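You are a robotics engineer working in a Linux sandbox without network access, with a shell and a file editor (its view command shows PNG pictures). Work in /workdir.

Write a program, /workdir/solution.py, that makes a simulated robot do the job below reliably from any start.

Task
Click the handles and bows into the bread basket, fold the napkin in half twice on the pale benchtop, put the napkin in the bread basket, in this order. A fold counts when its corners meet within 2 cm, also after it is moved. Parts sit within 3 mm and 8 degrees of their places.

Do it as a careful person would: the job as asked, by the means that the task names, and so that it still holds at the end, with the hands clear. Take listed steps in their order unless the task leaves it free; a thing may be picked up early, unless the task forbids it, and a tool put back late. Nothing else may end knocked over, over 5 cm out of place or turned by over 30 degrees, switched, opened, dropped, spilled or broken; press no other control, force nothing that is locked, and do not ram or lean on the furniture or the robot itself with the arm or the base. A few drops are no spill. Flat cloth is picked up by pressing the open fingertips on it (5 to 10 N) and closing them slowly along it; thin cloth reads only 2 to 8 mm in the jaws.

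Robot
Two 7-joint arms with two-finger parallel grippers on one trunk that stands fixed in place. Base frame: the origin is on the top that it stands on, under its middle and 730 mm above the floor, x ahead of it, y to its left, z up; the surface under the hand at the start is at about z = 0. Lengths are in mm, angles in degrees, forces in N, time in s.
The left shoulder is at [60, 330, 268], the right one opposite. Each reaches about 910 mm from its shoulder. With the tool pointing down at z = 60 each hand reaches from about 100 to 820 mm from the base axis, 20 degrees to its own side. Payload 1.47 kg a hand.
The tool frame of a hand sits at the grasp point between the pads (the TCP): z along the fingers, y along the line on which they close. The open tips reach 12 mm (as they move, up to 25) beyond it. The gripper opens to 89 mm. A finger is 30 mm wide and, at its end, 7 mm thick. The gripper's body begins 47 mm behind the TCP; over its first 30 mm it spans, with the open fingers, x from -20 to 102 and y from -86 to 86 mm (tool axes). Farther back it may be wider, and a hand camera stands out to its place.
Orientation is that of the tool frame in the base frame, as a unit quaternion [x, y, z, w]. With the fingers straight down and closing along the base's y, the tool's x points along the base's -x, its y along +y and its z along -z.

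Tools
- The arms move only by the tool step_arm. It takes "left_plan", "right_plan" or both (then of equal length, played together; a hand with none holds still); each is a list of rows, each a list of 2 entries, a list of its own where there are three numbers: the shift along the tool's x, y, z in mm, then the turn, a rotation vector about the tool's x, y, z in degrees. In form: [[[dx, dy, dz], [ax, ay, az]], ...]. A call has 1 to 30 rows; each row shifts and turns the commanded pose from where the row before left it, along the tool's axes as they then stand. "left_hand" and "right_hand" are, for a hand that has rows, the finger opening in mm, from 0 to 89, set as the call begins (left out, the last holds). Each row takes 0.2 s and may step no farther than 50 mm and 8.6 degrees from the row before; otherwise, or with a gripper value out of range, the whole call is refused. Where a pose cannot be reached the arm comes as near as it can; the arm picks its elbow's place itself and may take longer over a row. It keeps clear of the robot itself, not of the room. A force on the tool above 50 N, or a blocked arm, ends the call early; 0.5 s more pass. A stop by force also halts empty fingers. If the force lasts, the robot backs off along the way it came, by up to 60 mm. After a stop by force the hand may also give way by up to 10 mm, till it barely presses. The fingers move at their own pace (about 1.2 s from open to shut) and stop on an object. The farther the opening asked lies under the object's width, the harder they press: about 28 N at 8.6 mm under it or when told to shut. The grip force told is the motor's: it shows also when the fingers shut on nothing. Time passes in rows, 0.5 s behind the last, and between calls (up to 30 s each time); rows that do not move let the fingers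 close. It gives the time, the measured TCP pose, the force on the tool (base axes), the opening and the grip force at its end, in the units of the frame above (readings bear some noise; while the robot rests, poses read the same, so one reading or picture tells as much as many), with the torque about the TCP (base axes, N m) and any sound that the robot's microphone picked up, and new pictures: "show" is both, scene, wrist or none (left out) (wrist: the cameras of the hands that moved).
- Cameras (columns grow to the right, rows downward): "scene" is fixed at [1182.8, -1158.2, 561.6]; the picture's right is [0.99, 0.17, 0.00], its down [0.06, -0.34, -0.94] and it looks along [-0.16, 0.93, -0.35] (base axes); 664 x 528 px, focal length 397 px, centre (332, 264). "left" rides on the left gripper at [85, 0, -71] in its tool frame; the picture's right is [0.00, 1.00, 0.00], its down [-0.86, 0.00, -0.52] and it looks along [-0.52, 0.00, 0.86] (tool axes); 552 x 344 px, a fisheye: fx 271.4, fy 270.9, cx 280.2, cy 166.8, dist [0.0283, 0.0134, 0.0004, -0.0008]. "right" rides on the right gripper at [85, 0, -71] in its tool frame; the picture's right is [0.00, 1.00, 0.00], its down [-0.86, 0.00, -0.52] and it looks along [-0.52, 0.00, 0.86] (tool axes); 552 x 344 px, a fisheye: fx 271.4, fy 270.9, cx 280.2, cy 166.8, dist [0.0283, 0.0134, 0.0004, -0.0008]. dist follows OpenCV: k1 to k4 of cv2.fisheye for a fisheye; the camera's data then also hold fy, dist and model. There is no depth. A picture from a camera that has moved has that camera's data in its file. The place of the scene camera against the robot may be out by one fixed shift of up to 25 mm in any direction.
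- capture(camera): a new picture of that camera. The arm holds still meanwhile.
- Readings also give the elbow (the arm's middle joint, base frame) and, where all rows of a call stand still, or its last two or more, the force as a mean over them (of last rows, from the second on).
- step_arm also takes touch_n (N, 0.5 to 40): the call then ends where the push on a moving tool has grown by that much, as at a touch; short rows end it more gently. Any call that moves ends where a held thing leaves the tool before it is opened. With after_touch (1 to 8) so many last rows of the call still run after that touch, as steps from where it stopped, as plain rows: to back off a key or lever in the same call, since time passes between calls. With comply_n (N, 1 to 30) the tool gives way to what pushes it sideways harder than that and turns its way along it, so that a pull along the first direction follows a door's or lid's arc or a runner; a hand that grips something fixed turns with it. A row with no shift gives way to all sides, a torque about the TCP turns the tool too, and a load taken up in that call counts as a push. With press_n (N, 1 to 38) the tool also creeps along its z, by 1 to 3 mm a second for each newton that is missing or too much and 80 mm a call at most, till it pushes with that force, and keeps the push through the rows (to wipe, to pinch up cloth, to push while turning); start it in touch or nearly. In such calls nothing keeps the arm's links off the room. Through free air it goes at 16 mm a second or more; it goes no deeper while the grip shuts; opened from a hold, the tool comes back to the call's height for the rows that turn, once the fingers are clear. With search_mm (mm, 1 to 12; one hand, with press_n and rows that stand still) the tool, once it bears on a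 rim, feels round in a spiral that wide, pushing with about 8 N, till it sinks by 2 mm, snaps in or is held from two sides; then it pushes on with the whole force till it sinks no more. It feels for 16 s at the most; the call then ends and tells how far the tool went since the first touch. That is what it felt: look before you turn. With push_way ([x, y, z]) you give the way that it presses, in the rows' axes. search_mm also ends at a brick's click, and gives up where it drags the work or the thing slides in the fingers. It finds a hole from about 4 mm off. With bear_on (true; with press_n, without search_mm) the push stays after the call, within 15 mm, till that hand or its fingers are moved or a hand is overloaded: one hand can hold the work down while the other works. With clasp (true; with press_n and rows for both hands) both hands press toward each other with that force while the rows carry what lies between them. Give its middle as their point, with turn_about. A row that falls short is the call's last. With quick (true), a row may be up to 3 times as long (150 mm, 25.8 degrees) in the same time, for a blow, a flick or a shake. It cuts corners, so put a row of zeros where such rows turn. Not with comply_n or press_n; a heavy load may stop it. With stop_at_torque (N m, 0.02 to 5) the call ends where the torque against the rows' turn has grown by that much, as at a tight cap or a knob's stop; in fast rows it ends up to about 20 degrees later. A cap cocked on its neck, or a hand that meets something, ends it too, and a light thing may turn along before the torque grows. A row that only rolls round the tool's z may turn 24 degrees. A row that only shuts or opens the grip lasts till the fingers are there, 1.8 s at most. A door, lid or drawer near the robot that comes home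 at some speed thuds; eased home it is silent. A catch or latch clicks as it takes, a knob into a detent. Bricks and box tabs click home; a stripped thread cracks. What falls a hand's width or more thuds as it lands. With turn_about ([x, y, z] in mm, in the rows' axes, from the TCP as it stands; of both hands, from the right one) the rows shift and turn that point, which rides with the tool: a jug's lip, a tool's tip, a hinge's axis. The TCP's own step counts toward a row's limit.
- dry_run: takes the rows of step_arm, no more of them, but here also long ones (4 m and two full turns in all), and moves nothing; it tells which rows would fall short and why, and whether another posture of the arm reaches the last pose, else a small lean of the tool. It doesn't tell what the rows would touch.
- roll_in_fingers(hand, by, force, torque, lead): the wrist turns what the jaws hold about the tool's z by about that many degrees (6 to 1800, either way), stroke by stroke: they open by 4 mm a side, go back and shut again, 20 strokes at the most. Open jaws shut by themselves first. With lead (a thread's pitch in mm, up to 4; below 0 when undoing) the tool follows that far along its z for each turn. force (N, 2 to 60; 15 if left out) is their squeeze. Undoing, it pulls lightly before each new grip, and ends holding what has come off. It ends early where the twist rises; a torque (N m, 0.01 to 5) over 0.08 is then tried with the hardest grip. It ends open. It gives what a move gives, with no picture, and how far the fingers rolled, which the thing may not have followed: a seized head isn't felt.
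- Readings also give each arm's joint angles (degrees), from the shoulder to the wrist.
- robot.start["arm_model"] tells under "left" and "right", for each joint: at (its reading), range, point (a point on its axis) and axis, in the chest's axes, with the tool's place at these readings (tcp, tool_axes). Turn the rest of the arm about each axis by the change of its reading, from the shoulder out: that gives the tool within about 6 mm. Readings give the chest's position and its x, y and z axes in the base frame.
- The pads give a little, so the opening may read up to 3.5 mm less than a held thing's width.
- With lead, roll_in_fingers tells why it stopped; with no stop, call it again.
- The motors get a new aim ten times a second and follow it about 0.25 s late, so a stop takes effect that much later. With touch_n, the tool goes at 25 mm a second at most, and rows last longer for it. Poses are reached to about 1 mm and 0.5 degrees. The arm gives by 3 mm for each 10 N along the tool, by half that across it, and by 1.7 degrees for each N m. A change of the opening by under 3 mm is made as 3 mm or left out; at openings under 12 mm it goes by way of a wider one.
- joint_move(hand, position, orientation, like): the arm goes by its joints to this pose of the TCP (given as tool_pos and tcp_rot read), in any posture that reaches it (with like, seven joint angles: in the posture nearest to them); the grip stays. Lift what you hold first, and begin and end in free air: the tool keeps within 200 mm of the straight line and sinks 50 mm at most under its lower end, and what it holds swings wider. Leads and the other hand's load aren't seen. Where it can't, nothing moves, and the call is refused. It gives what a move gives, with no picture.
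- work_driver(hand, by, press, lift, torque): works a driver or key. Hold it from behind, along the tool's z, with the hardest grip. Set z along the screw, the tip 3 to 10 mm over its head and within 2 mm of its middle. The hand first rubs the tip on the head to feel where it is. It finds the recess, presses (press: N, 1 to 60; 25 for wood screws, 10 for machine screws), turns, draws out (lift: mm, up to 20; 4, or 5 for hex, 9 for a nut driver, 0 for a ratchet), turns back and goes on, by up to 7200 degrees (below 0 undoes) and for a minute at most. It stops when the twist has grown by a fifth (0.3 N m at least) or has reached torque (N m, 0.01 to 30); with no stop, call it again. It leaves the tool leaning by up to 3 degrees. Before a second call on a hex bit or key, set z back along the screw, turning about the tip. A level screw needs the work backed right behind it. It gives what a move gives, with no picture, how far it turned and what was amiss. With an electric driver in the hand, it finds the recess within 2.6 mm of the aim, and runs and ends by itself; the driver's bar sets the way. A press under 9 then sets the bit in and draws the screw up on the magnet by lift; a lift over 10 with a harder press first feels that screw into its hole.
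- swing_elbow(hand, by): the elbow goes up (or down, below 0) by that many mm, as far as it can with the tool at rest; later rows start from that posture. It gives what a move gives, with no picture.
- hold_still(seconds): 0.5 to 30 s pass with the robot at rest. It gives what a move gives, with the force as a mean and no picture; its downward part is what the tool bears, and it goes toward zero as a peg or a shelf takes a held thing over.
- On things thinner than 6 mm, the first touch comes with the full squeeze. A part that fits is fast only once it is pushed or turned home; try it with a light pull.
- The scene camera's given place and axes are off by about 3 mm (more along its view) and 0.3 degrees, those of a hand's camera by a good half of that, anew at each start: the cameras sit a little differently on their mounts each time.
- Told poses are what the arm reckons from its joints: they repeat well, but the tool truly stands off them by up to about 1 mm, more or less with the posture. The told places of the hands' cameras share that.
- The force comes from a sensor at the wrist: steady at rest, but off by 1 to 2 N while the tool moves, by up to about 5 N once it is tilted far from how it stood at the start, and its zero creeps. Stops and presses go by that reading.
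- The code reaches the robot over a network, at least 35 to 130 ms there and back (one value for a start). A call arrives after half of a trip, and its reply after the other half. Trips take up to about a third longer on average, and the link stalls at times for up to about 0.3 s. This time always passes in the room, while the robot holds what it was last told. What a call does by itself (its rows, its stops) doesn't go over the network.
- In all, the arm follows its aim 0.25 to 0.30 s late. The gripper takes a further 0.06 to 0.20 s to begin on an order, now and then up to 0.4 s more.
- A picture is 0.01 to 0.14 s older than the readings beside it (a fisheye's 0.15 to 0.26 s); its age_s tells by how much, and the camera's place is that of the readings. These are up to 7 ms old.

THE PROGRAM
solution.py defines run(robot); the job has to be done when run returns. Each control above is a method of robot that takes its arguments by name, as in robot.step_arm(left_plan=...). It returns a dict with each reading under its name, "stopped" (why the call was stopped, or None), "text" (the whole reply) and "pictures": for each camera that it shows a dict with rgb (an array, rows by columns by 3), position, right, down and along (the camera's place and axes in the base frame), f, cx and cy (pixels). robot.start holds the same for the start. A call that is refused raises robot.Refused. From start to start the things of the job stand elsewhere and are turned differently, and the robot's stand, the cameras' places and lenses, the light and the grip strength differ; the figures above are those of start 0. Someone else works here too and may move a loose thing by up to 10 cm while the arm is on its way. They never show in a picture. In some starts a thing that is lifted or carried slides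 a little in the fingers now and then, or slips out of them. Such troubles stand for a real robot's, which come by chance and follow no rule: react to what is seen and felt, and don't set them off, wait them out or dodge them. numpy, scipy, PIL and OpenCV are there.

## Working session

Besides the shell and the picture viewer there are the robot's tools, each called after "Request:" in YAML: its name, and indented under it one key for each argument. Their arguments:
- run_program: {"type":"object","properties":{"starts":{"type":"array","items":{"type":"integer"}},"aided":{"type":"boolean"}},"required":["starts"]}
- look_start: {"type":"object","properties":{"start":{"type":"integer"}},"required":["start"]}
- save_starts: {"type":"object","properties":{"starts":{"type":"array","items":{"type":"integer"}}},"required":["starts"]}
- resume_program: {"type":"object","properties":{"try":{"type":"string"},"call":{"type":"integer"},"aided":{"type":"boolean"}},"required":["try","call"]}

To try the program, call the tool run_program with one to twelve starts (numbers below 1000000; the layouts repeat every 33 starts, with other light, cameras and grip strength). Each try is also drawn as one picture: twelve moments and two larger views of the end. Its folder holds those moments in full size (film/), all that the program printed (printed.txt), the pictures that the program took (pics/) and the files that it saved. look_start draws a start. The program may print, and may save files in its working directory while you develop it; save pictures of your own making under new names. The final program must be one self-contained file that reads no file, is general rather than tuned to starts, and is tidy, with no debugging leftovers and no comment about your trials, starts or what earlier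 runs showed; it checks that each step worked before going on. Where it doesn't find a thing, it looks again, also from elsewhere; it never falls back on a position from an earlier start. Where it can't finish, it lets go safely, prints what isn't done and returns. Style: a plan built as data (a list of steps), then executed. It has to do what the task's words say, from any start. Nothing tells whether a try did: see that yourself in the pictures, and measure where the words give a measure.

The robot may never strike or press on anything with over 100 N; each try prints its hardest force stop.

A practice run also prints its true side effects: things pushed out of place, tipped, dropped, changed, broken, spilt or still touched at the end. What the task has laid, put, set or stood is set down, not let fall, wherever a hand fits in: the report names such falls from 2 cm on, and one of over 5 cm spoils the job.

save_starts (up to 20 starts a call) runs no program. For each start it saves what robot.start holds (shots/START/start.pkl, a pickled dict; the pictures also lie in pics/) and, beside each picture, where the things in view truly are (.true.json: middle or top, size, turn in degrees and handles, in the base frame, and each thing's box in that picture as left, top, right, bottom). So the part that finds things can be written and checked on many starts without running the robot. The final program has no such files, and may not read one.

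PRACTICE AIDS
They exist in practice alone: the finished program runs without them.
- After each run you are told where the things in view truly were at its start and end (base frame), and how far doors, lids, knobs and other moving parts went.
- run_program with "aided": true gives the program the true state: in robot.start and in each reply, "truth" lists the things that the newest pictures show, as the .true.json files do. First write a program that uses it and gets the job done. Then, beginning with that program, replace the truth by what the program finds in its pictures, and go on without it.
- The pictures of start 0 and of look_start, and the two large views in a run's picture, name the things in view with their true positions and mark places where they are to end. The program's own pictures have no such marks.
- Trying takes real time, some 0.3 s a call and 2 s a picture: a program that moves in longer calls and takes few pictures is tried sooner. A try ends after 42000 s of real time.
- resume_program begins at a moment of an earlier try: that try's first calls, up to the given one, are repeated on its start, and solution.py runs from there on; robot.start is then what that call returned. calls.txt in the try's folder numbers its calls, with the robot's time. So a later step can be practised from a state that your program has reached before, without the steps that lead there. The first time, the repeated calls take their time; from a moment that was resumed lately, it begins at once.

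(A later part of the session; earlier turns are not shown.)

```bash
cd /workdir; cat src/x_steps.py src/z_run.py; cat mk.sh; grep -n "def \|^class \|^[A-Z_]* = " src/m_napkin.py
```

```text
# ---------------------------------------------------------------- the plan

class Step(NamedTuple):
    goal: str
    work: Callable        # does the step
    check: Callable       # raises Setback if the result isn't right
    recover: Callable     # frees the hands after a setback
    tries: int
    back: int = 0         # how many steps to go back after a setback


def make_plan(scene, parts, napkin):
    return [
        Step("find the things on the bench", scene.survey, scene.check_found, parts.let_go, tries=3),
        *[Step(f"click in the {seat.name}", functools.partial(parts.click_in, seat),
               functools.partial(parts.check_clicked, seat), parts.recover, tries=16) for seat in SEATS],
        Step("spread the napkin", napkin.spread, napkin.check_spread, napkin.put_down, tries=30),
        Step("fold the napkin in half", napkin.fold_once, napkin.check_strip, napkin.put_down, tries=15, back=1),
        Step("fold it in half again", napkin.fold_again, napkin.check_square, napkin.put_down, tries=15, back=2),
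        Step("lay it in the basket", napkin.put_in_basket, napkin.check_in_basket, napkin.put_down, tries=8, back=3),
    ]


def execute(rig, plan):
    """Works through the steps; gives those that remain undone."""
    index, setbacks = 0, [0] * len(plan)
    while index < len(plan):
        step = plan[index]
        rig.begin_try(again=setbacks[index] > 0)
        try:
            step.work()
            step.check()
            print(f"done: {step.goal}")
            index += 1
        except (Setback, ValueError, IndexError) as setback:      # the last two where a picture shows nothing of use
            print(f"setback ({step.goal}): {setback}")
            with contextlib.suppress(Setback):
                step.recover()
            setbacks[index] += 1
            if setbacks[index] >= step.tries or rig.is_late:
                break
            index -= step.back
    return plan[index:]


def run(robot):
    scene = Scene(Rig(robot))
    parts, napkin = PartsWork(scene), NapkinWork(scene)
    undone = execute(scene.rig, make_plan(scene, parts, napkin))
    if undone:
        with contextlib.suppress(Setback):
            parts.let_go()
        print("not done: " + "; ".join(step.goal for step in undone))
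#!/bin/bash
# dev build: /tmp/dev_solution.py = flat (for mocks); solution.py = real program + dev code that runs only when aided/resumed (or FORCE=1)
cd /workdir; cat src/[a-y]_*.py "$@" > solution.py; python3 -m py_compile solution.py
python3 dev/undef.py | grep -v -E "UNDEFINED N_|DUPLICATE (BENCH_EDGES|LOOP)|SHADOWED"; cp solution.py /tmp/dev_solution.py
python3 - "$@" <<'P'
import sys,glob,os
real=''.join(open(f).read() for f in sorted(glob.glob('src/*.py')))
dev=''.join(open(f).read() for f in sys.argv[1:])
if dev: real+=f'''

DEV={dev!r}
plain_run=run
def run(robot):
    if {not os.environ.get("FORCE")} and "truth" not in robot.start and robot.start.get("t",1)<0.5: return plain_run(robot)
    exec(compile(DEV,"dev","exec"),globals()); return globals()["run"](robot)
'''
open('solution.py','w').write(real)
P
python3 -m py_compile solution.py
3:NARROW_PINCH = 32         # takes the top layer
4:DOUBLE_PINCH = 44         # takes two layers
5:WIDE_PINCH = 60           # takes all layers
6:PLEAT = 1.4, 13           # what the jaws read on a pleat, at least and at most
7:NESTED = 3, 5             # the same on two pleats, one right inside the other
8:CREASED = 2.15, 5         # the same on a pleat across the first fold
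9:ALL_LAYERS = 4.1, 10      # the same on the last fold, when that stands up between them
10:INSET = 16                # of a pinch at a corner: from one hem ...
11:LIP = 25                  # ... and from the hem that its ridge runs along
12:BROAD_LIP = 52            # leaves the corner flat, and a cuff that is heavy enough to fall open again
13:HEM_SPAN = 280            # between two hands that hold the ends of a hem
14:LONGEST_SPAN = 350
17:FIRMLY = (0, 1.75), (8, PLEAT[0]), (16, PLEAT[0])
18:LIGHTLY = (0, PLEAT[0]), (0, PLEAT[0]), (8, PLEAT[0])      # where layers beneath are to stay behind
20:LAYING_OUT = [(130, 300), (70, 380), (-25, 350), (-25, 230), (90, 195), (240, 115), (287, 50)]
21:DANGLING = [(130, 370), (60, 370), (60, 320), (220, 160), (310, 50)]
22:FOLDING = [(90, 200), (-25, 195), (-25, 132), (45, 118), (140, 52), (160, 36)]
24:OVER_THE_RIM = [(-160, 215), (-160, 150), (-90, 135), (-10, 105), (35, 55), (52, 40)]
27:class OutOfReach(Setback):
31:class Pinch(NamedTuple):
38:    def poses(self):
42:class Hold(NamedTuple):
48:def tilted(pose, vector):
54:class NapkinWork:
57:    def __init__(self, scene):
67:    def free_arms(self):
71:    def keeper(self):
74:    def look(self, distance=420, shifts=in_a_row(-100, 0, 100)):
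91:    def find_corners(self):
106:    def gather(self, grips, width, push):
115:    def pinch(self, arm, pose, pinch):
124:    def carry(self, paths, stride=22, **options):
135:    def let_go(self, arms, opening=34, rise=70):
146:    def put_down(self):
166:    def clear(self, pose):
170:    def fits(self, poses, opening):
177:    def take_single(self, pinches, route):
179:        def ways(pinch):
191:    def draw_out(self, ends):
196:        def route(arm, pose):
208:    def draw_aside(self, corners):
212:        def goal(p):
221:    def dangle(self, ends):
223:        def route(arm, pose):
229:        def cost(end):
240:    def eased(self, arm, pose, axis):
246:    def track(self, arm, facing, span, stops):
252:    def abreast(self, hold, stops):
255:    def ways_abreast(self, grips, stops, wrings):
262:        def ways(option):
276:    def take_pair(self, choices, stops, wrings=(0,)):
280:        def ways(pinches):
285:        def stand_over(arm, path):
306:    def or_farther_in(self, left, right):
312:    def draw_taut(self, hold, stop, span, stride):
317:    def hang(self, choices, lip=LIP):
325:    def hang_by_hem(self, hem):
331:    def peel(self, corners):
337:        def route(arm, pose):
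348:    def hang_by_pair(self, pairs):
353:    def hang_by_side(self, pairs):
357:    def hang_on(self, pinches):
362:    def hand_over(self, giver):
370:    def next_moves(self, corners):
397:    def spread(self):
418:    def check_spread(self):
422:    def fold(self, hold, longest):
427:    def fold_once(self):
435:    def way_across(self, middle, span, front, wring, skew):
449:    def stand_across(self, middle, span):
454:        def ways(option):
471:    def smooth(self, middle):
475:        def poses(aside, z):
484:    def fold_again(self):
504:    def has_both_layers(self, front):
507:    def take_by_fold(self, line):
513:        def route(arm, pose):
519:    def put_in_basket(self):
531:    def lay(self, paths, pause):
538:    def loose_corners(self):
545:    def check_shape(self, length, most_share, most_notch, even_for):
560:    def check_strip(self):
563:    def check_square(self):
566:    def check_in_basket(self):
575:class End(NamedTuple):
582:    def pinch(self, toward, deeper=0):
586:def corner_pinch(corner, toward, inset=INSET, lip=LIP):
593:def top_pinch(corner, toward):
598:def loose_ends(cloth, corners, area):
604:def pinch_pairs(ends, is_open):
617:def next_pinches(ends, held, spent):
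621:    def cost(end):
630:def front_hem(cloth, corners, yaw):
641:def is_neat(hem):
647:def flat_behind(cloth, hem):
```

```bash
cd /workdir; sed -n 1,400p src/m_napkin.py
```

```text
# ---------------------------------------------------------------- handling the napkin

NARROW_PINCH = 32         # takes the top layer
DOUBLE_PINCH = 44         # takes two layers
WIDE_PINCH = 60           # takes all layers
PLEAT = 1.4, 13           # what the jaws read on a pleat, at least and at most
NESTED = 3, 5             # the same on two pleats, one right inside the other
CREASED = 2.15, 5         # the same on a pleat across the first fold
ALL_LAYERS = 4.1, 10      # the same on the last fold, when that stands up between them
INSET = 16                # of a pinch at a corner: from one hem ...
LIP = 25                  # ... and from the hem that its ridge runs along
BROAD_LIP = 52            # leaves the corner flat, and a cuff that is heavy enough to fall open again
HEM_SPAN = 280            # between two hands that hold the ends of a hem
LONGEST_SPAN = 350
OPEN, TANGLED = 0.68, 0.28     # shares of its area that the napkin covers: at least, when it lies open, and at most, when tangled
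# How much wider each try at a pinch is, and what the jaws have to read at least.
FIRMLY = (0, 1.75), (8, PLEAT[0]), (16, PLEAT[0])
LIGHTLY = (0, PLEAT[0]), (0, PLEAT[0]), (8, PLEAT[0])      # where layers beneath are to stay behind
# Ways of the hands, as depths from the bench's edge and heights. Drawn over the edge, a hem can't tuck under.
LAYING_OUT = [(130, 300), (70, 380), (-25, 350), (-25, 230), (90, 195), (240, 115), (287, 50)]
DANGLING = [(130, 370), (60, 370), (60, 320), (220, 160), (310, 50)]
FOLDING = [(90, 200), (-25, 195), (-25, 132), (45, 118), (140, 52), (160, 36)]
# A way through the basket, as distances from its middle and heights.
OVER_THE_RIM = [(-160, 215), (-160, 150), (-90, 135), (-10, 105), (35, 55), (52, 40)]


class OutOfReach(Setback):
    """No way was found to begin a move, and nothing has been touched."""


class Pinch(NamedTuple):
    p: np.ndarray
    ridge: float          # heading of the pleat; it forms best along the weave
    width: float = NARROW_PINCH
    push: float = 7       # the harder, the more the layers beneath go along
    tries: tuple = FIRMLY

    def poses(self):
        return [Pose(at_height(self.p, tip_depth(self.width)), pointing(self.ridge + flip)) for flip in (0, 180)]


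class Hold(NamedTuple):
    """How the napkin hangs between both hands."""
    facings: dict         # of the hands' cameras, from the bench's length
    span: float


def tilted(pose, vector):
    """The pose turned about the shut fingertips."""
    tip = pose.to_base([0, 0, tip_depth(0)])
    return Pose(tip + turn(vector) @ (pose.p - tip), turn(vector) @ pose.R)


class NapkinWork:
    """Spreads the napkin, folds it twice and lays it in the basket."""

    def __init__(self, scene):
        self.scene, self.rig = scene, scene.rig
        self.left, self.right = self.rig.arms
        self.cloth = self.hem = None
        self.loose = None                      # once it is folded: the heading of its loose corners
        self.made = []                         # the moves toward opening it, since it was last folded or shaken out
        self.spent = []                        # where the last hand let go while the other held on
        self.balked = []                       # the hands in front and the wrings with which the arms did not get across the strip

    @property
    def free_arms(self):
        return [arm for arm in self.rig.arms if not arm.stays]

    @property
    def keeper(self):
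        return next((arm for arm in self.rig.arms if arm.stays), None)

    def look(self, distance=420, shifts=in_a_row(-100, 0, 100)):
        """Finds the napkin as it lies now, with a hand that doesn't hold it; gives the views."""
        for place in self.scene.places(self.scene.napkin_at):
            with contextlib.suppress(Setback):
                views, target = [], place
                for _ in range(3):
                    views += self.rig.look(target, distance, shifts, self.free_arms)
                    self.cloth = Cloth(views, level(place, self.scene.yaw))
                    self.scene.napkin_at = place = at_height(self.cloth.middle, 0)
                    if self.keeper or not len(self.cloth.cut):
                        break
                    target = at_height(place + self.cloth.cut[len(self.cloth.cut) // 2], 0) / 2
                return views
            if self.keeper:
                break
        raise Setback("the napkin is nowhere to be seen")

    def find_corners(self):
        """Looks at the napkin, and once more at each tip in front that fewer than two views show."""
        views, area = self.look(), self.scene.area
        if self.keeper and self.cloth.cover > OPEN:
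            return []
        for tip in self.cloth.tips():
            patch = Plan(level(tip, 0), (40, 40), 10).points
            if area.to_own(tip)[1] < area.to_own(self.cloth.middle)[1] and sum(view.shows(patch) for view in views) < 2:
                with contextlib.suppress(Setback):
                    views += self.rig.look(tip, 330, in_a_row(-60, 60), self.free_arms)
        self.cloth = Cloth(views, self.cloth.plan.frame)
        return agreeing(views, self.cloth.plan.frame)

    # ---- pinching

    def gather(self, grips, width, push):
        """Presses the open fingertips on the cloth, draws them together and eases off."""
        rig = self.rig
        rig.play({arm: [STILL] for arm in grips}, opening=width)
        rig.glide_all({arm: [pose.lifted_to(tip_depth(width) - 8)] for arm, pose in grips.items()}, stride=5, touch_n=4)
        rig.play({arm: [STILL] * 4 for arm in grips}, press_n=push)
        rig.play({arm: [STILL] * 2 for arm in grips}, opening=0, press_n=push)
        rig.glide_all({arm: [arm.pose.shifted((7 + 0.3 * push) * UP)] for arm in grips})

    def pinch(self, arm, pose, pinch):
        for wider, least in pinch.tries:
            self.rig.reach(arm, pose.shifted(35 * UP), opening=pinch.width + wider)
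            self.gather({arm: pose}, pinch.width + wider, pinch.push)
            if least <= arm.opening < PLEAT[1]:
                return
            self.let_go([arm], pinch.width, rise=20)
        raise Setback("the fingers did not get hold of the napkin")

    def carry(self, paths, stride=22, **options):
        """Takes the napkin along some paths, past any pose that an arm falls short of."""
        stopped = self.rig.glide_all(paths, stride=stride, **options)
        if min(arm.opening for arm in paths) < EMPTY:
            raise Setback("the napkin has left the fingers")
        if stopped and "touch_n" not in options:
            raise Setback(f"the napkin could not be carried: {stopped}")
        far = sum(norm(np.array([pose.p for pose in path]) - arm.pose.p) for arm, path in paths.items())
        if self.rig.fell_short and far.argmin() < len(far) - 1:
            self.carry({arm: path[far.argmin() + 1:] for arm, path in paths.items()}, stride, **options)

    def let_go(self, arms, opening=34, rise=70):
        opening = max(opening, *(min(arm.opening + 8, WIDE) for arm in arms))
        for _ in range(3):
            self.rig.play({arm: [STILL] * 2 for arm in arms}, opening=opening)
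            if min(arm.opening for arm in arms) > opening - 6:
                break
            self.rig.glide_all({arm: [arm.pose.shifted(8 * UP)] for arm in arms})
        self.rig.glide_all({arm: [arm.pose.shifted(-rise * arm.pose.R[:, 2])] for arm in arms}, stride=20)
        for arm in arms:
            arm.stays = False

    def put_down(self):
        """Gets the empty hands out of the way, lays whatever hangs from the fingers on the bench and lets go."""
        rig, area = self.rig, self.scene.area
        for arm in rig.arms:
            arm.stays = EMPTY < arm.opening < 15
        for arm in rig.arms:
            with contextlib.suppress(Setback):
                rig.park(arm)
        holding = [arm for arm in rig.arms if arm.stays]
        if holding:
            aside, depth, z = area.to_own(np.mean([arm.pose.p for arm in holding], 0))
            if z > 140 or depth < 20:
                self.scene.napkin_at = area.to_base([0, 160, 0])
                shift = area.R @ [np.clip(aside, -90, 90) - aside, 280 - depth, 0]
                starts = {arm: arm.pose for arm in holding}
                for share, height in ((0.1, 370), (0.6, 370), (0.8, 220)):
                    rig.glide_all({arm: [pose.shifted(share * shift).lifted_to(height)] for arm, pose in starts.items()}, stride=22)
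                rig.glide_all({arm: [self.clear(pose.shifted(shift).lifted_to(60))] for arm, pose in starts.items()}, stride=5, touch_n=12)
            self.let_go(holding)

    def clear(self, pose):
        """The pose, raised till the hand touches nothing that stands on the bench."""
        return pose if self.fits([pose], 36) else self.clear(pose.shifted(8 * UP))

    def fits(self, poses, opening):
        """Whether the hand touches nothing in these poses but the bench or the basket's floor."""
        poses = [pose.lifted_to(max(pose.p[2], 35)) if self.scene.basket_gap(pose.p) < 0 else pose for pose in poses]
        return all(room(pose, opening, self.rig.boxes) > 5 for pose in poses)

    # ---- with one hand

    def take_single(self, pinches, route):
        """Takes the napkin at the handiest of some pinches, given with their costs; route yields ways on, with theirs."""
        def ways(pinch):
            for arm, pose in itertools.product(self.rig.arms, pinch.poses()):
                if self.fits([pose], pinch.width) and np.isfinite(arm.strain(pose)):
                    yield from cheapest((cost + arm.strain(pose.lifted_to(LOW_TRAVEL_Z), pose, *onward), (arm, pinch, pose, onward))
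                                        for cost, onward in route(arm, pose) if self.fits(between(pose, *onward), 30))[:1]

        for _, (arm, pinch, pose, onward) in best_first(pinches, ways):
            if self.rig.try_travel(arm, pose, *onward):
                self.pinch(arm, pose, pinch)
                return arm, onward
        raise OutOfReach("no hand can take the napkin where it lies")

    def draw_out(self, ends):
        """Draws a bundle by its nearest end to where both hands get at it, no part of it past the bench's edge, and holds on."""
        area = self.scene.area
        front = area.to_own(self.cloth.outline)[:, 1].min()

        def route(arm, pose):
            depth = max(50, area.to_own(pose.p)[1] - front + 25)
            for (cost, aside), twist in itertools.product(enumerate((125, 70)), (0, 45, -45)):
                end = Pose(area.to_base([aside * arm.side, depth, 50]), turn([0, 0, twist]) @ pose.R)
                yield 2 * cost + abs(twist) / 45, [pose.lifted_to(65), end]

        pinches = [(area.to_own(end.p)[1] / 25 + end.doubt / 3, end.pinch(self.cloth.middle)) for end in ends]
        arm, onward = self.take_single(pinches, route)
        self.carry({arm: onward})
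        self.scene.napkin_at = onward[1].p + 150 * unit(onward[0].p - onward[1].p)
        arm.stays, self.spent = True, []

    def draw_aside(self, corners):
        """Draws the open napkin by a front corner, away from what keeps a hand off the other one."""
        area = self.scene.area

        def goal(p):
            return area.to_base([135 * np.sign(area.to_own(p)[0]), 55, 45])

        pinches = [corner_pinch(corner, corner.p - np.sign(area.to_own(corner.p)[0]) * area.R[:, 0])
                   for corner in corners if corner.score > 0.94 and area.to_own(corner.p)[1] < 90]
        pinches = [(-apart(pinch.p, goal(pinch.p)) / 5, pinch) for pinch in pinches if abs(area.to_own(pinch.p)[0]) < 115]
        arm, onward = self.take_single(pinches, lambda arm, pose: [(0, [pose.lifted_to(45), Pose(goal(pose.p), pose.R)])])
        self.lay({arm: onward}, 1)

    def dangle(self, ends):
        """Hangs the napkin from its top layer alone, so that tangles fall out, draws it out on the bench and holds on."""
        def route(arm, pose):
            facing = heading(-pose.R[:, 0]) - self.scene.yaw
            for span, twist in itertools.product((200, 40), (0, 90, -90)):
                yield (200 - span) / 100 + abs(twist) / 45, [pose.lifted_to(300), *self.track(arm, facing + twist, -span / 2, DANGLING[:3]),
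                                                             *self.track(arm, facing + twist, span, DANGLING[3:])]

        def cost(end):
            return end.doubt if self.loose is None else abs(wrap(heading(end.p - self.cloth.middle) - self.loose)) / 10

        pinches = [(cost(end), end.pinch(self.cloth.middle, deeper=25)) for end in ends]
        arm, onward = self.take_single(pinches + [(15, self.cloth.pinch_near(self.cloth.middle))], route)
        self.loose, self.made, self.scene.napkin_at = None, [], self.scene.area.to_base([0, 170, 0])
        self.carry({arm: onward}, stride=18)
        arm.stays, self.spent = True, []

    # ---- with both hands

    def eased(self, arm, pose, axis):
        """The pose, leant about an axis as far as eases the arm; upright where the fingertips are near the bench."""
        leant = {lean: tilted(pose, lean * axis) for lean in (range(-45, 46, 15) if pose.p[2] > 40 else [0])}
        return next(best_first([(2 + (lean / 28) ** 2, lean) for lean in leant],
                               lambda lean: [(min(arm.strain(leant[lean]), 1e3) - 2, leant[lean])]))[1]

    def track(self, arm, facing, span, stops):
        """A hand's poses through some depths and heights over the work area."""
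        area = self.scene.area
        poses = [area.carrying(Pose(np.array([arm.side * span / 2, depth, z]), pointing(facing))) for depth, z in stops]
        return [self.clear(self.eased(arm, pose, area.R[:, 0])) for pose in poses]

    def abreast(self, hold, stops):
        return {arm: self.track(arm, hold.facings[arm], hold.span, stops) for arm in self.rig.arms}

    def ways_abreast(self, grips, stops, wrings):
        """Yields the costs, paths and holds with which both hands can go from some grips through some stops."""
        arms = self.rig.arms
        left, right = (grips[arm][0].p for arm in arms)
        twist, span, middle = wrap(self.scene.yaw - heading(left - right)), apart(left, right), (left + right) / 2
        centre, halfway = at_height((middle + self.scene.area.to_base([0, stops[0][0], 0])) / 2, 0), turn([0, 0, twist / 2])

        def ways(option):
            arm, pose, wring = option
            facing = 90 * round(wrap(heading(-pose.R[:, 0]) + twist - self.scene.yaw) / 90) + wring
            path = [pose, pose.lifted_to(LOW_TRAVEL_Z), Pose(centre + halfway @ at_height(pose.p - middle, 200), halfway @ pose.R),
                    *self.track(arm, facing, span - abs(wring) / 6, stops[:1]), *self.track(arm, facing, max(span, 260), stops[1:])]
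            return [(arm.strain(*path), (abs(wring) / 20, path, facing))]

        options = [[(abs(wring) / 20, (arm, pose, wring)) for pose in grips[arm] for wring in wrings
                    if self.fits([pose], NARROW_PINCH) and np.isfinite(arm.strain(pose))] for arm in arms]
        if abs(twist) < 135 and all(options):
            for pair in itertools.product(*(itertools.islice(best_first(some, ways), 2) for some in options)):
                costs, paths, facings = zip(*(found for _, found in pair))
                yield sum(costs) + self.rig.strain(dict(zip(arms, paths))), dict(zip(arms, paths)), Hold(dict(zip(arms, facings)), span)

    def take_pair(self, choices, stops, wrings=(0,)):
        """Takes the napkin with both hands and lifts it. Each choice gives a cost and the pinches of the hands that are free."""
        rig = self.rig

        def ways(pinches):
            self.left.stays = self.right.stays = False
            grips = {arm: pinches[arm].poses() if arm in pinches else [arm.pose] for arm in rig.arms}
            return [(cost, (paths, hold, pinches)) for cost, paths, hold in self.ways_abreast(grips, stops, wrings) if cost < 30]

        def stand_over(arm, path):
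            arm.stays = False
            arm.stays = any(rig.try_travel(arm, path[0].shifted(aside * arm.side * way(self.scene.yaw)).lifted_to(110), path[0].lifted_to(110),
                                           onward=path) for aside in (0, 70, 140))
            if arm.stays:
                rig.reach(arm, path[0].lifted_to(110))
            return arm.stays

        keepers = [arm.stays for arm in rig.arms]
        for _, (paths, hold, pinches) in itertools.islice(best_first(choices, ways), 6):
            for order in itertools.permutations(sorted(pinches, key=lambda arm: arm.parked)):
                self.left.stays, self.right.stays = keepers
                if all(stand_over(arm, paths[arm]) for arm in order) and rig.can_glide({arm: path[:4] for arm, path in paths.items()}):
                    for arm in order:
                        self.pinch(arm, paths[arm][0], pinches[arm])
                    self.left.stays = self.right.stays = False
                    self.carry({arm: path[1:4] for arm, path in paths.items()}, stride=20)
                    return hold
        self.left.stays, self.right.stays = keepers
        raise OutOfReach("the two hands do not get at the napkin")

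    def or_farther_in(self, left, right):
        """The choice of two pinches as they are and, for want of room, nearer to each other."""
        along = unit(left.p - right.p)
        return [((a + b) / 2, {self.left: left._replace(p=left.p - a * along), self.right: right._replace(p=right.p + b * along)})
                for a, b in itertools.product((0, 12, 24, 48), repeat=2)]

    def draw_taut(self, hold, stop, span, stride):
        """Draws the hands apart, to a span at the most, till the napkin pulls; gives the hold as it is then."""
        self.carry(self.abreast(hold._replace(span=span), [stop]), stride=stride, touch_n=4)
        return hold._replace(span=(self.left.pose.p - self.right.pose.p) @ self.scene.area.R[:, 0])

    def hang(self, choices, lip=LIP):
        """Hangs the napkin taut between both hands and draws it onto the bench."""
        stops = [(depth - (lip - LIP) * (depth > 200), z) for depth, z in LAYING_OUT]
        hold = self.take_pair(choices, stops, wrings=(0, 90, -90))
        self.loose, self.scene.napkin_at = None, self.scene.area.to_base([0, 170, 0])
        hold = self.draw_taut(hold, stops[0], LONGEST_SPAN, stride=5)
        self.carry(self.abreast(hold._replace(span=hold.span - 6), stops[1:]))

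    def hang_by_hem(self, hem):
        pinches = [corner_pinch(corner, other.p, INSET, BROAD_LIP) if self.loose is None else top_pinch(corner, other.p)
                   for corner, other in (hem, hem[::-1])]
        self.hang(self.or_farther_in(*pinches), BROAD_LIP)
        self.let_go(self.rig.arms, 45)

    def peel(self, corners):
        """Lifts the top corner off the twice folded napkin, as one turns a page, and hangs it from that and the next."""
        area, (corner,) = self.scene.area, corners
        side = np.sign(area.R[:, 0] @ (corner.p - self.cloth.middle))
        pinch = top_pinch(corner, corner.p - side * area.R[:, 0])

        def route(arm, pose):
            end = Pose(at_height(pose.p + area.R @ [-120 * side, 90, 0], 70), turn([0, 0, 60 * side]) @ pose.R)
            return [(0, [pose.lifted_to(70), end])] if arm.side != side else []

        arm, onward = self.take_single([(0, pinch)], route)
        self.loose, arm.stays = None, True
        self.carry({arm: onward})
        with contextlib.suppress(OutOfReach):
            self.hang([(0, {self.rig.other(arm): pinch})])
        self.put_down()

    def hang_by_pair(self, pairs):
        """The hand with the thinner pleat holds on."""
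        self.hang([(cost, dict(zip(self.rig.arms, pair))) for cost, pair in pairs])
        self.hand_over(max(self.rig.arms, key=lambda arm: arm.opening))

    def hang_by_side(self, pairs):
        """A cuff along a side falls out only once that side hangs down."""
        self.hang_by_pair([(cost, (a, b)) for cost, (a, b) in pairs if abs(wrap(heading(a.p - b.p) - self.scene.yaw, 180)) > 50])

    def hang_on(self, pinches):
        keeper = self.keeper
        self.hang([(cost, {self.rig.other(keeper): pinch}) for cost, pinch in pinches])
        self.hand_over(keeper)

    def hand_over(self, giver):
        self.spent = [giver.pose.p]
        self.let_go([giver], 45, rise=20)
        self.rig.glide(giver, self.clear(giver.pose.shifted(60 * UP + 40 * unit(giver.pose.p - self.rig.other(giver).pose.p))), stride=20)
        self.rig.other(giver).stays = True

    # ---- steps

    def next_moves(self, corners):
        """The moves that may open the napkin further as it lies, the best first, each with its arguments."""
        cover, ends = self.cloth.cover, loose_ends(self.cloth, corners, self.scene.area)
        hangs = [move for move in self.made if move in (self.hang_by_hem, self.hang_by_pair, self.hang_by_side, self.hang_on)]
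        is_open, is_flat = cover > OPEN, self.hem and flat_behind(self.cloth, self.hem)
        stuck = len(hangs) >= (20 if is_flat else 12 if is_open else 6 if cover > TANGLED else 1)
        if self.keeper:
            return [(self.hang_on, [] if is_open or stuck else next_pinches(ends, self.keeper.pose.p, self.spent)), (self.put_down,)]
        neighbours, others = pinch_pairs(ends, is_open)
        if stuck:
            moves = []
        elif is_open:
            promising = is_flat or self.hem and hangs[-1:] != [self.hang_by_hem]
            moves = [(promising, self.hang_by_hem, self.hem),
                     (self.draw_aside not in self.made[-2:], self.draw_aside, corners),
                     (len(hangs) > 2 and {self.hang_on, self.hang_by_side}.isdisjoint(hangs[-2:]), self.hang_by_side, neighbours),
                     (self.hem, self.hang_by_hem, self.hem),
                     (True, self.hang_by_pair, neighbours + others)]
        elif self.loose is not None:
            loose = self.loose_corners()
            moves = [(self.scene.basket_gap(self.cloth.middle) > 0, self.hang_by_hem if len(loose) == 2 else self.peel, loose)]
        else:
            moves = [(True, self.hang_by_pair, neighbours),
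                     (self.draw_out not in self.made[-2:], self.draw_out, ends),
                     (True, self.hang_by_pair, others)]
        return [move for fitting, *move in moves if fitting] + [(self.dangle, ends)]

    def spread(self):
        """Hangs the napkin from corner after corner, till it has hung from a straight hem and shows the opposite one straight."""
        self.scene.forget_heap()
        self.rig.flip_cost = 6
```

```bash
cd /workdir; sed -n 400,660p src/m_napkin.py
```

```text
        self.rig.flip_cost = 6
        for _ in range(12):
            corners = self.find_corners()
            self.hem = front_hem(self.cloth, corners, self.scene.yaw) if self.cloth.cover > OPEN else None
            straight = [move == self.hang_by_hem for move in [None] + self.made]
            if self.hem and flat_behind(self.cloth, self.hem) and all(straight[-1 if is_neat(self.hem) else -3:]):
                return
            if self.rig.is_late:
                break
            for move, *arguments in self.next_moves(corners):
                with contextlib.suppress(OutOfReach):
                    move(*arguments)
                    self.made.append(move)
                    break
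            else:
                break
        self.hem = None

    def check_spread(self):
        if not self.hem:
            raise Setback("the napkin would not open out")

    def fold(self, hold, longest):
        """Draws the line that the napkin hangs from taut, so that the halves fall flat together, and lays them on their side."""
        self.scene.napkin_at = self.scene.area.to_base([0, 95, 0])
        self.lay(self.abreast(self.draw_taut(hold, FOLDING[0], longest, stride=1), FOLDING[1:]), 2)

    def fold_once(self):
        """Lifts the napkin by the ends of its centre line."""
        self.made = []
        ends = [self.cloth.centre_line_end(*corners) for corners in (self.hem, self.hem[::-1])]
        hold = self.take_pair(self.or_farther_in(*(Pinch(p, heading(ends[0] - ends[1])) for p in ends)), FOLDING)
        self.loose = self.scene.yaw - 90
        self.fold(hold, hold.span + 16)

    def way_across(self, middle, span, front, wring, skew):
        """How both hands come to a line across the strip, lift it by that and turn abreast; with the hold that they then have.

        The hand behind stands askew to the line and turns by the wring less than that does, for its wrist may not get round."""
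        paths, facings = {}, {arm: 90 + 90 * arm.side + (skew - front.side * wring) * (arm is not front) for arm in self.rig.arms}
        hold = Hold(facings, span - wring / 3.5)
        for arm, side in ((front, -1), (self.rig.other(front), 1)):
            pose = middle.carrying(Pose(np.array([0, side * span / 2, tip_depth(DOUBLE_PINCH)]), pointing(-90 * side + skew * (side > 0))))
            halfway = Pose(turned(middle, [0, 0, 45 * front.side]).to_base([0, side * hold.span / 2, 200]),
                           turn([0, 0, front.side * (45 - wring / 2 * (side > 0))]) @ pose.R)
            paths[arm] = [pose.shifted(100 * arm.side * middle.R[:, 0] + 20 * pose.R[:, 0]).lifted_to(LOW_TRAVEL_Z), pose.lifted_to(85), pose,
                          pose.lifted_to(195), halfway, *self.track(arm, facings[arm], hold.span, FOLDING)]
        return paths, hold

    def stand_across(self, middle, span):
        """Brings both hands to either side of a line across the strip; gives the one in front, a way on for both and their hold."""
        rig = self.rig

        @functools.cache
        def ways(option):
            paths, hold = self.way_across(middle, span, *option)
            return [(rig.strain(paths), (*option[:2], paths, hold))]

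        for _ in range(6):
            options = [(wring / 15 + abs(skew) / 2 + sum(6 * (arm is front) + 30 * (arm is front and other == wring) for arm, other in self.balked),
                        (front, wring, skew)) for front, wring, skew in itertools.product(rig.arms, (0, 30, 45, 60, 75, 90), (0, 7, -7, 15, -15))]
            for _, (front, wring, paths, hold) in itertools.islice(best_first(options, ways), 1):
                with contextlib.suppress(Setback):
                    if rig.try_travel(front, paths[front][0], onward=paths[front]):
                        rig.reach(front, paths[front][0])
                        rig.swing_to(rig.other(front), *paths[rig.other(front)])
                        if rig.can_glide(paths):
                            return front, paths, hold
                self.balked.append((front, wring))
        raise OutOfReach("the two hands do not get at the strip")

    def smooth(self, middle):
        """Presses the shut fingers on the strip to both sides of a pleat and draws that out."""
        rig = self.rig

        def poses(aside, z):
            return {arm: [Pose(middle.to_base([arm.side * aside, 0, z or arm.pose.p[2]]), arm.pose.R)] for arm in rig.arms}

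        rig.glide_all({arm: [arm.pose.shifted(92 * arm.side * middle.R[:, 0])] + pose for arm, pose in poses(92, 45).items()}, opening=0)
        rig.glide_all(poses(92, tip_depth(0) - 8), stride=5, touch_n=4)
        rig.play({arm: [STILL] * 4 for arm in rig.arms}, press_n=4)
        rig.glide_all(poses(126, None), stride=10, press_n=4)
        rig.glide_all(poses(126, LOW_TRAVEL_Z))

    def fold_again(self):
        """The same across the middle of the strip; the hands take it anew if they don't feel both layers."""
        rig = self.rig
        for tries_left in (2, 1, 0):
            strip, size = self.cloth.rectangle(self.scene.yaw)
            hems, crease = (self.cloth.halfway(strip.to_base([0, side * (size[1] / 2 - 25), 0]), heading(strip.R[:, 0])) for side in (-1, 1))
            middle = level(at_height((hems + crease) / 2, 0), heading(crease - hems) - 90)
            front, paths, hold = self.stand_across(middle, size[1] - 23)
            rig.glide_all({arm: [path[1], path[2].lifted_to(45)] for arm, path in paths.items()}, stride=15, opening=DOUBLE_PINCH)
            self.gather({arm: path[2] for arm, path in paths.items()}, DOUBLE_PINCH, push=20)
            if self.has_both_layers(front) or not tries_left:
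                break
            self.let_go(rig.arms, rise=45)
            self.smooth(middle)
            self.check_strip()
        self.carry({arm: path[3:6] for arm, path in paths.items()}, stride=15)
        self.loose = self.scene.yaw - 90 + 45 * front.side
        self.fold(hold, max(hold.span + 16, size[1] - 19))
        rig.glide_all({arm: [arm.pose.shifted(60 * arm.side * self.scene.area.R[:, 0]).lifted_to(LOW_TRAVEL_Z)] for arm in paths})

    def has_both_layers(self, front):
        return NESTED[0] <= front.opening < NESTED[1] and CREASED[0] < self.rig.other(front).opening < CREASED[1]

    def take_by_fold(self, line):
        """One finger comes down behind the last fold, so that this stands up between them; gives the arm and its way along a line."""
        self.look(330, in_a_row(-60, 60))
        square, size = self.cloth.rectangle(self.scene.yaw + 90)
        pinch = Pinch(square.to_base([size[0] / 2 - 18, 0, 0]), heading(square.R[:, 1]), WIDE_PINCH, push=16)

        def route(arm, pose):
            grip = Pose(np.zeros(3), square.R.T @ pose.R)
            yield 0, [pose.lifted_to(190), *(line.carrying(grip.shifted([x, 0, z] - 15 * grip.R[:, 0])) for x, z in OVER_THE_RIM)]

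        return self.take_single([(0, pinch)], route)

    def put_in_basket(self):
        """Takes the folded napkin by its last fold and draws it into the basket over the front rim."""
        self.scene.find_basket()
        line = self.scene.basket.carrying(level([0, 0, 0], 90))
        arm, onward = self.take_by_fold(line)
        for _ in range(3):
            if not ALL_LAYERS[0] < arm.opening < ALL_LAYERS[1]:
                self.let_go([arm])
                arm, onward = self.take_by_fold(line)
        self.scene.napkin_at = line.p
        self.lay({arm: onward}, 3)

    def lay(self, paths, pause):
        """Carries the hanging napkin along some paths, lets it come to rest after some of their poses, and lets go."""
        self.carry({arm: path[:pause] for arm, path in paths.items()}, stride=15)
        self.rig.play({arm: [STILL] * 3 for arm in paths})
        self.carry({arm: path[pause:] for arm, path in paths.items()}, stride=15)
        self.let_go(list(paths))

    def loose_corners(self):
        """Of the rectangle that the folded napkin fills; the left one first."""
        frame, size = self.cloth.rectangle(self.scene.yaw)
        outward = [np.array([x, y, 0]) for x in (1, -1) for y in (-1, 1)]
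        return [Corner(frame.to_base(out * at_height(size, 0) / 2), heading(-frame.R @ out), 0, 1)
                for out in outward if unit(frame.R @ out) @ way(self.loose) > 0.6]

    def check_shape(self, length, most_share, most_notch, even_for):
        """Makes sure that the napkin lies as a full rectangle, with even checks for some way from its loose corners.

        A layer out of line enlarges the rectangle, leaves a notch or breaks the checks."""
        self.look(330, in_a_row(-60, 60))
        frame, size = self.cloth.rectangle(self.scene.yaw)
        corners = self.loose_corners()
        notch = max(apart(corner.p, self.cloth.outline).min() for corner in corners)
        shares = size / [length, NAPKIN / 2]
        if shares.min() < 0.96 or shares.max() > most_share or notch > most_notch or self.cloth.area < 0.88 * size.prod():
            raise Setback(f"the layers do not lie in line: the napkin measures {size.round()}, with a notch of {notch:.0f}")
        points, uneven = self.cloth.unevenness(frame, size)
        if any(uneven[apart(points, corner.p) < even_for].max() > 1.1 for corner in corners):
            raise Setback("the top layer is wrinkled or falls short of the others")

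    def check_strip(self):
        self.check_shape(NAPKIN, most_share=1.066, most_notch=14, even_for=60)

    def check_square(self):
        self.check_shape(NAPKIN / 2, most_share=1.085, most_notch=8.5, even_for=NAPKIN)

    def check_in_basket(self):
        self.scene.find_basket()
        self.check_shape(NAPKIN / 2, most_share=1.11, most_notch=11, even_for=80)
        if self.scene.basket_gap(self.cloth.outline).max() > -10:
            raise Setback("the napkin is not well inside the basket")


# ---------------------------------------------------------------- choosing where to take the napkin

class End(NamedTuple):
    """A corner of the napkin, or a tip of its outline that may hide one."""
    p: np.ndarray
    doubt: float
    corner: Corner = None
    tip_pinch: Pinch = None

    def pinch(self, toward, deeper=0):
        return corner_pinch(self.corner, toward, INSET + deeper, LIP + deeper) if self.corner else self.tip_pinch


def corner_pinch(corner, toward, inset=INSET, lip=LIP):
    """The pinch has its ridge along the hem that leads toward a place."""
    side = 1 if wrap(heading(toward - corner.p) - corner.inward) > 0 else -1
    along, inward = corner.inward + 45 * side, corner.inward - 45 * side
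    return Pinch(corner.p + inset * way(along) + lip * way(inward), along)


def top_pinch(corner, toward):
    """At a corner of the folded napkin; the fingers keep off the hems, so that they touch the top layer only."""
    return corner_pinch(corner, toward, INSET + 10, BROAD_LIP)._replace(tries=LIGHTLY)


def loose_ends(cloth, corners, area):
    ends = [End(corner.p, 100 * max(0, 0.975 - corner.score), corner) for corner in corners[:4]]
    ends += [End(p, 9, None, cloth.pinch_near(p)) for p in cloth.tips() if all(apart(p, end.p) > 50 for end in ends)]
    return [end for end in ends if area.to_own(end.pinch(cloth.middle).p)[1] > 15]


def pinch_pairs(ends, is_open):
    """Pairs of pinches with their costs: those at what seem to be neighbouring corners, and the others.

    A bundle has opposite corners at its two ends, and their neighbours along its sides."""
    neighbours, others = [], []
    for a, b in itertools.permutations(ends, 2):
        alike = a.corner and b.corner and a.corner.parity == b.corner.parity
        least, most = (190, 335) if is_open else (110, 255)
        if apart(a.p, b.p) > least:
            (others if alike or apart(a.p, b.p) > most else neighbours).append((a.doubt + b.doubt, (a.pinch(b.p), b.pinch(a.p))))
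    return neighbours, [(cost + 15, pair) for cost, pair in others]


def next_pinches(ends, held, spent):
    """Pinches, with their costs, for a hand to join the one that holds on.

    After a hang, a corner lies free at the far end; a bundle that has been drawn out has them along its sides."""
    def cost(end):
        far = min(apart(end.p, p) for p in [held] + spent)
        if spent:
            return end.doubt + max(0, HEM_SPAN - far) / 15 if far > 80 and apart(end.p, held) > 160 else np.inf
        return end.doubt + 15 * (far > 235) if far > 110 else np.inf

    return [(cost(end), end.pinch(held)) for end in ends]


def front_hem(cloth, corners, yaw):
    """The left and the right corner, as seen from the bulk of the cloth, of the hem in front, if that lies straight."""
    for left, right in itertools.permutations(corners, 2):
        along = heading(left.p - right.p)
        if (abs(apart(left.p, right.p) - NAPKIN) < 24 and min(left.score, right.score) > 0.92
                and max(abs(wrap(left.inward - along - 135)), abs(wrap(right.inward - along - 45)), abs(wrap(along - yaw)) / 2) < 20
                and apart(np.linspace(left.p, right.p, 20)[:, None], cloth.outline).min(1).max() < 25):
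            return left, right
    return None


def is_neat(hem):
    """Whether neither corner of a hem curls up."""
    left, right = hem
    return left.parity != right.parity and apart(left.p, right.p) > NAPKIN - 3 and min(left.score, right.score) > 0.95


def flat_behind(cloth, hem):
    """Whether a good half of the napkin lies flat and whole behind a hem."""
    left, right = (corner.p for corner in hem)
    frame, half = level((left + right) / 2, heading(left - right)), apart(left, right) / 2
    rim = frame.to_base([(side * half, depth, 0) for side in (1, -1) for depth in range(0, 220, 20)] + [(x, 0, 0) for x in range(-120, 121, 40)])
    return cloth.cover > 0.8 and half > NAPKIN / 2 - 6 and apart(rim[:, None], cloth.outline).min(1).max() < 18
```

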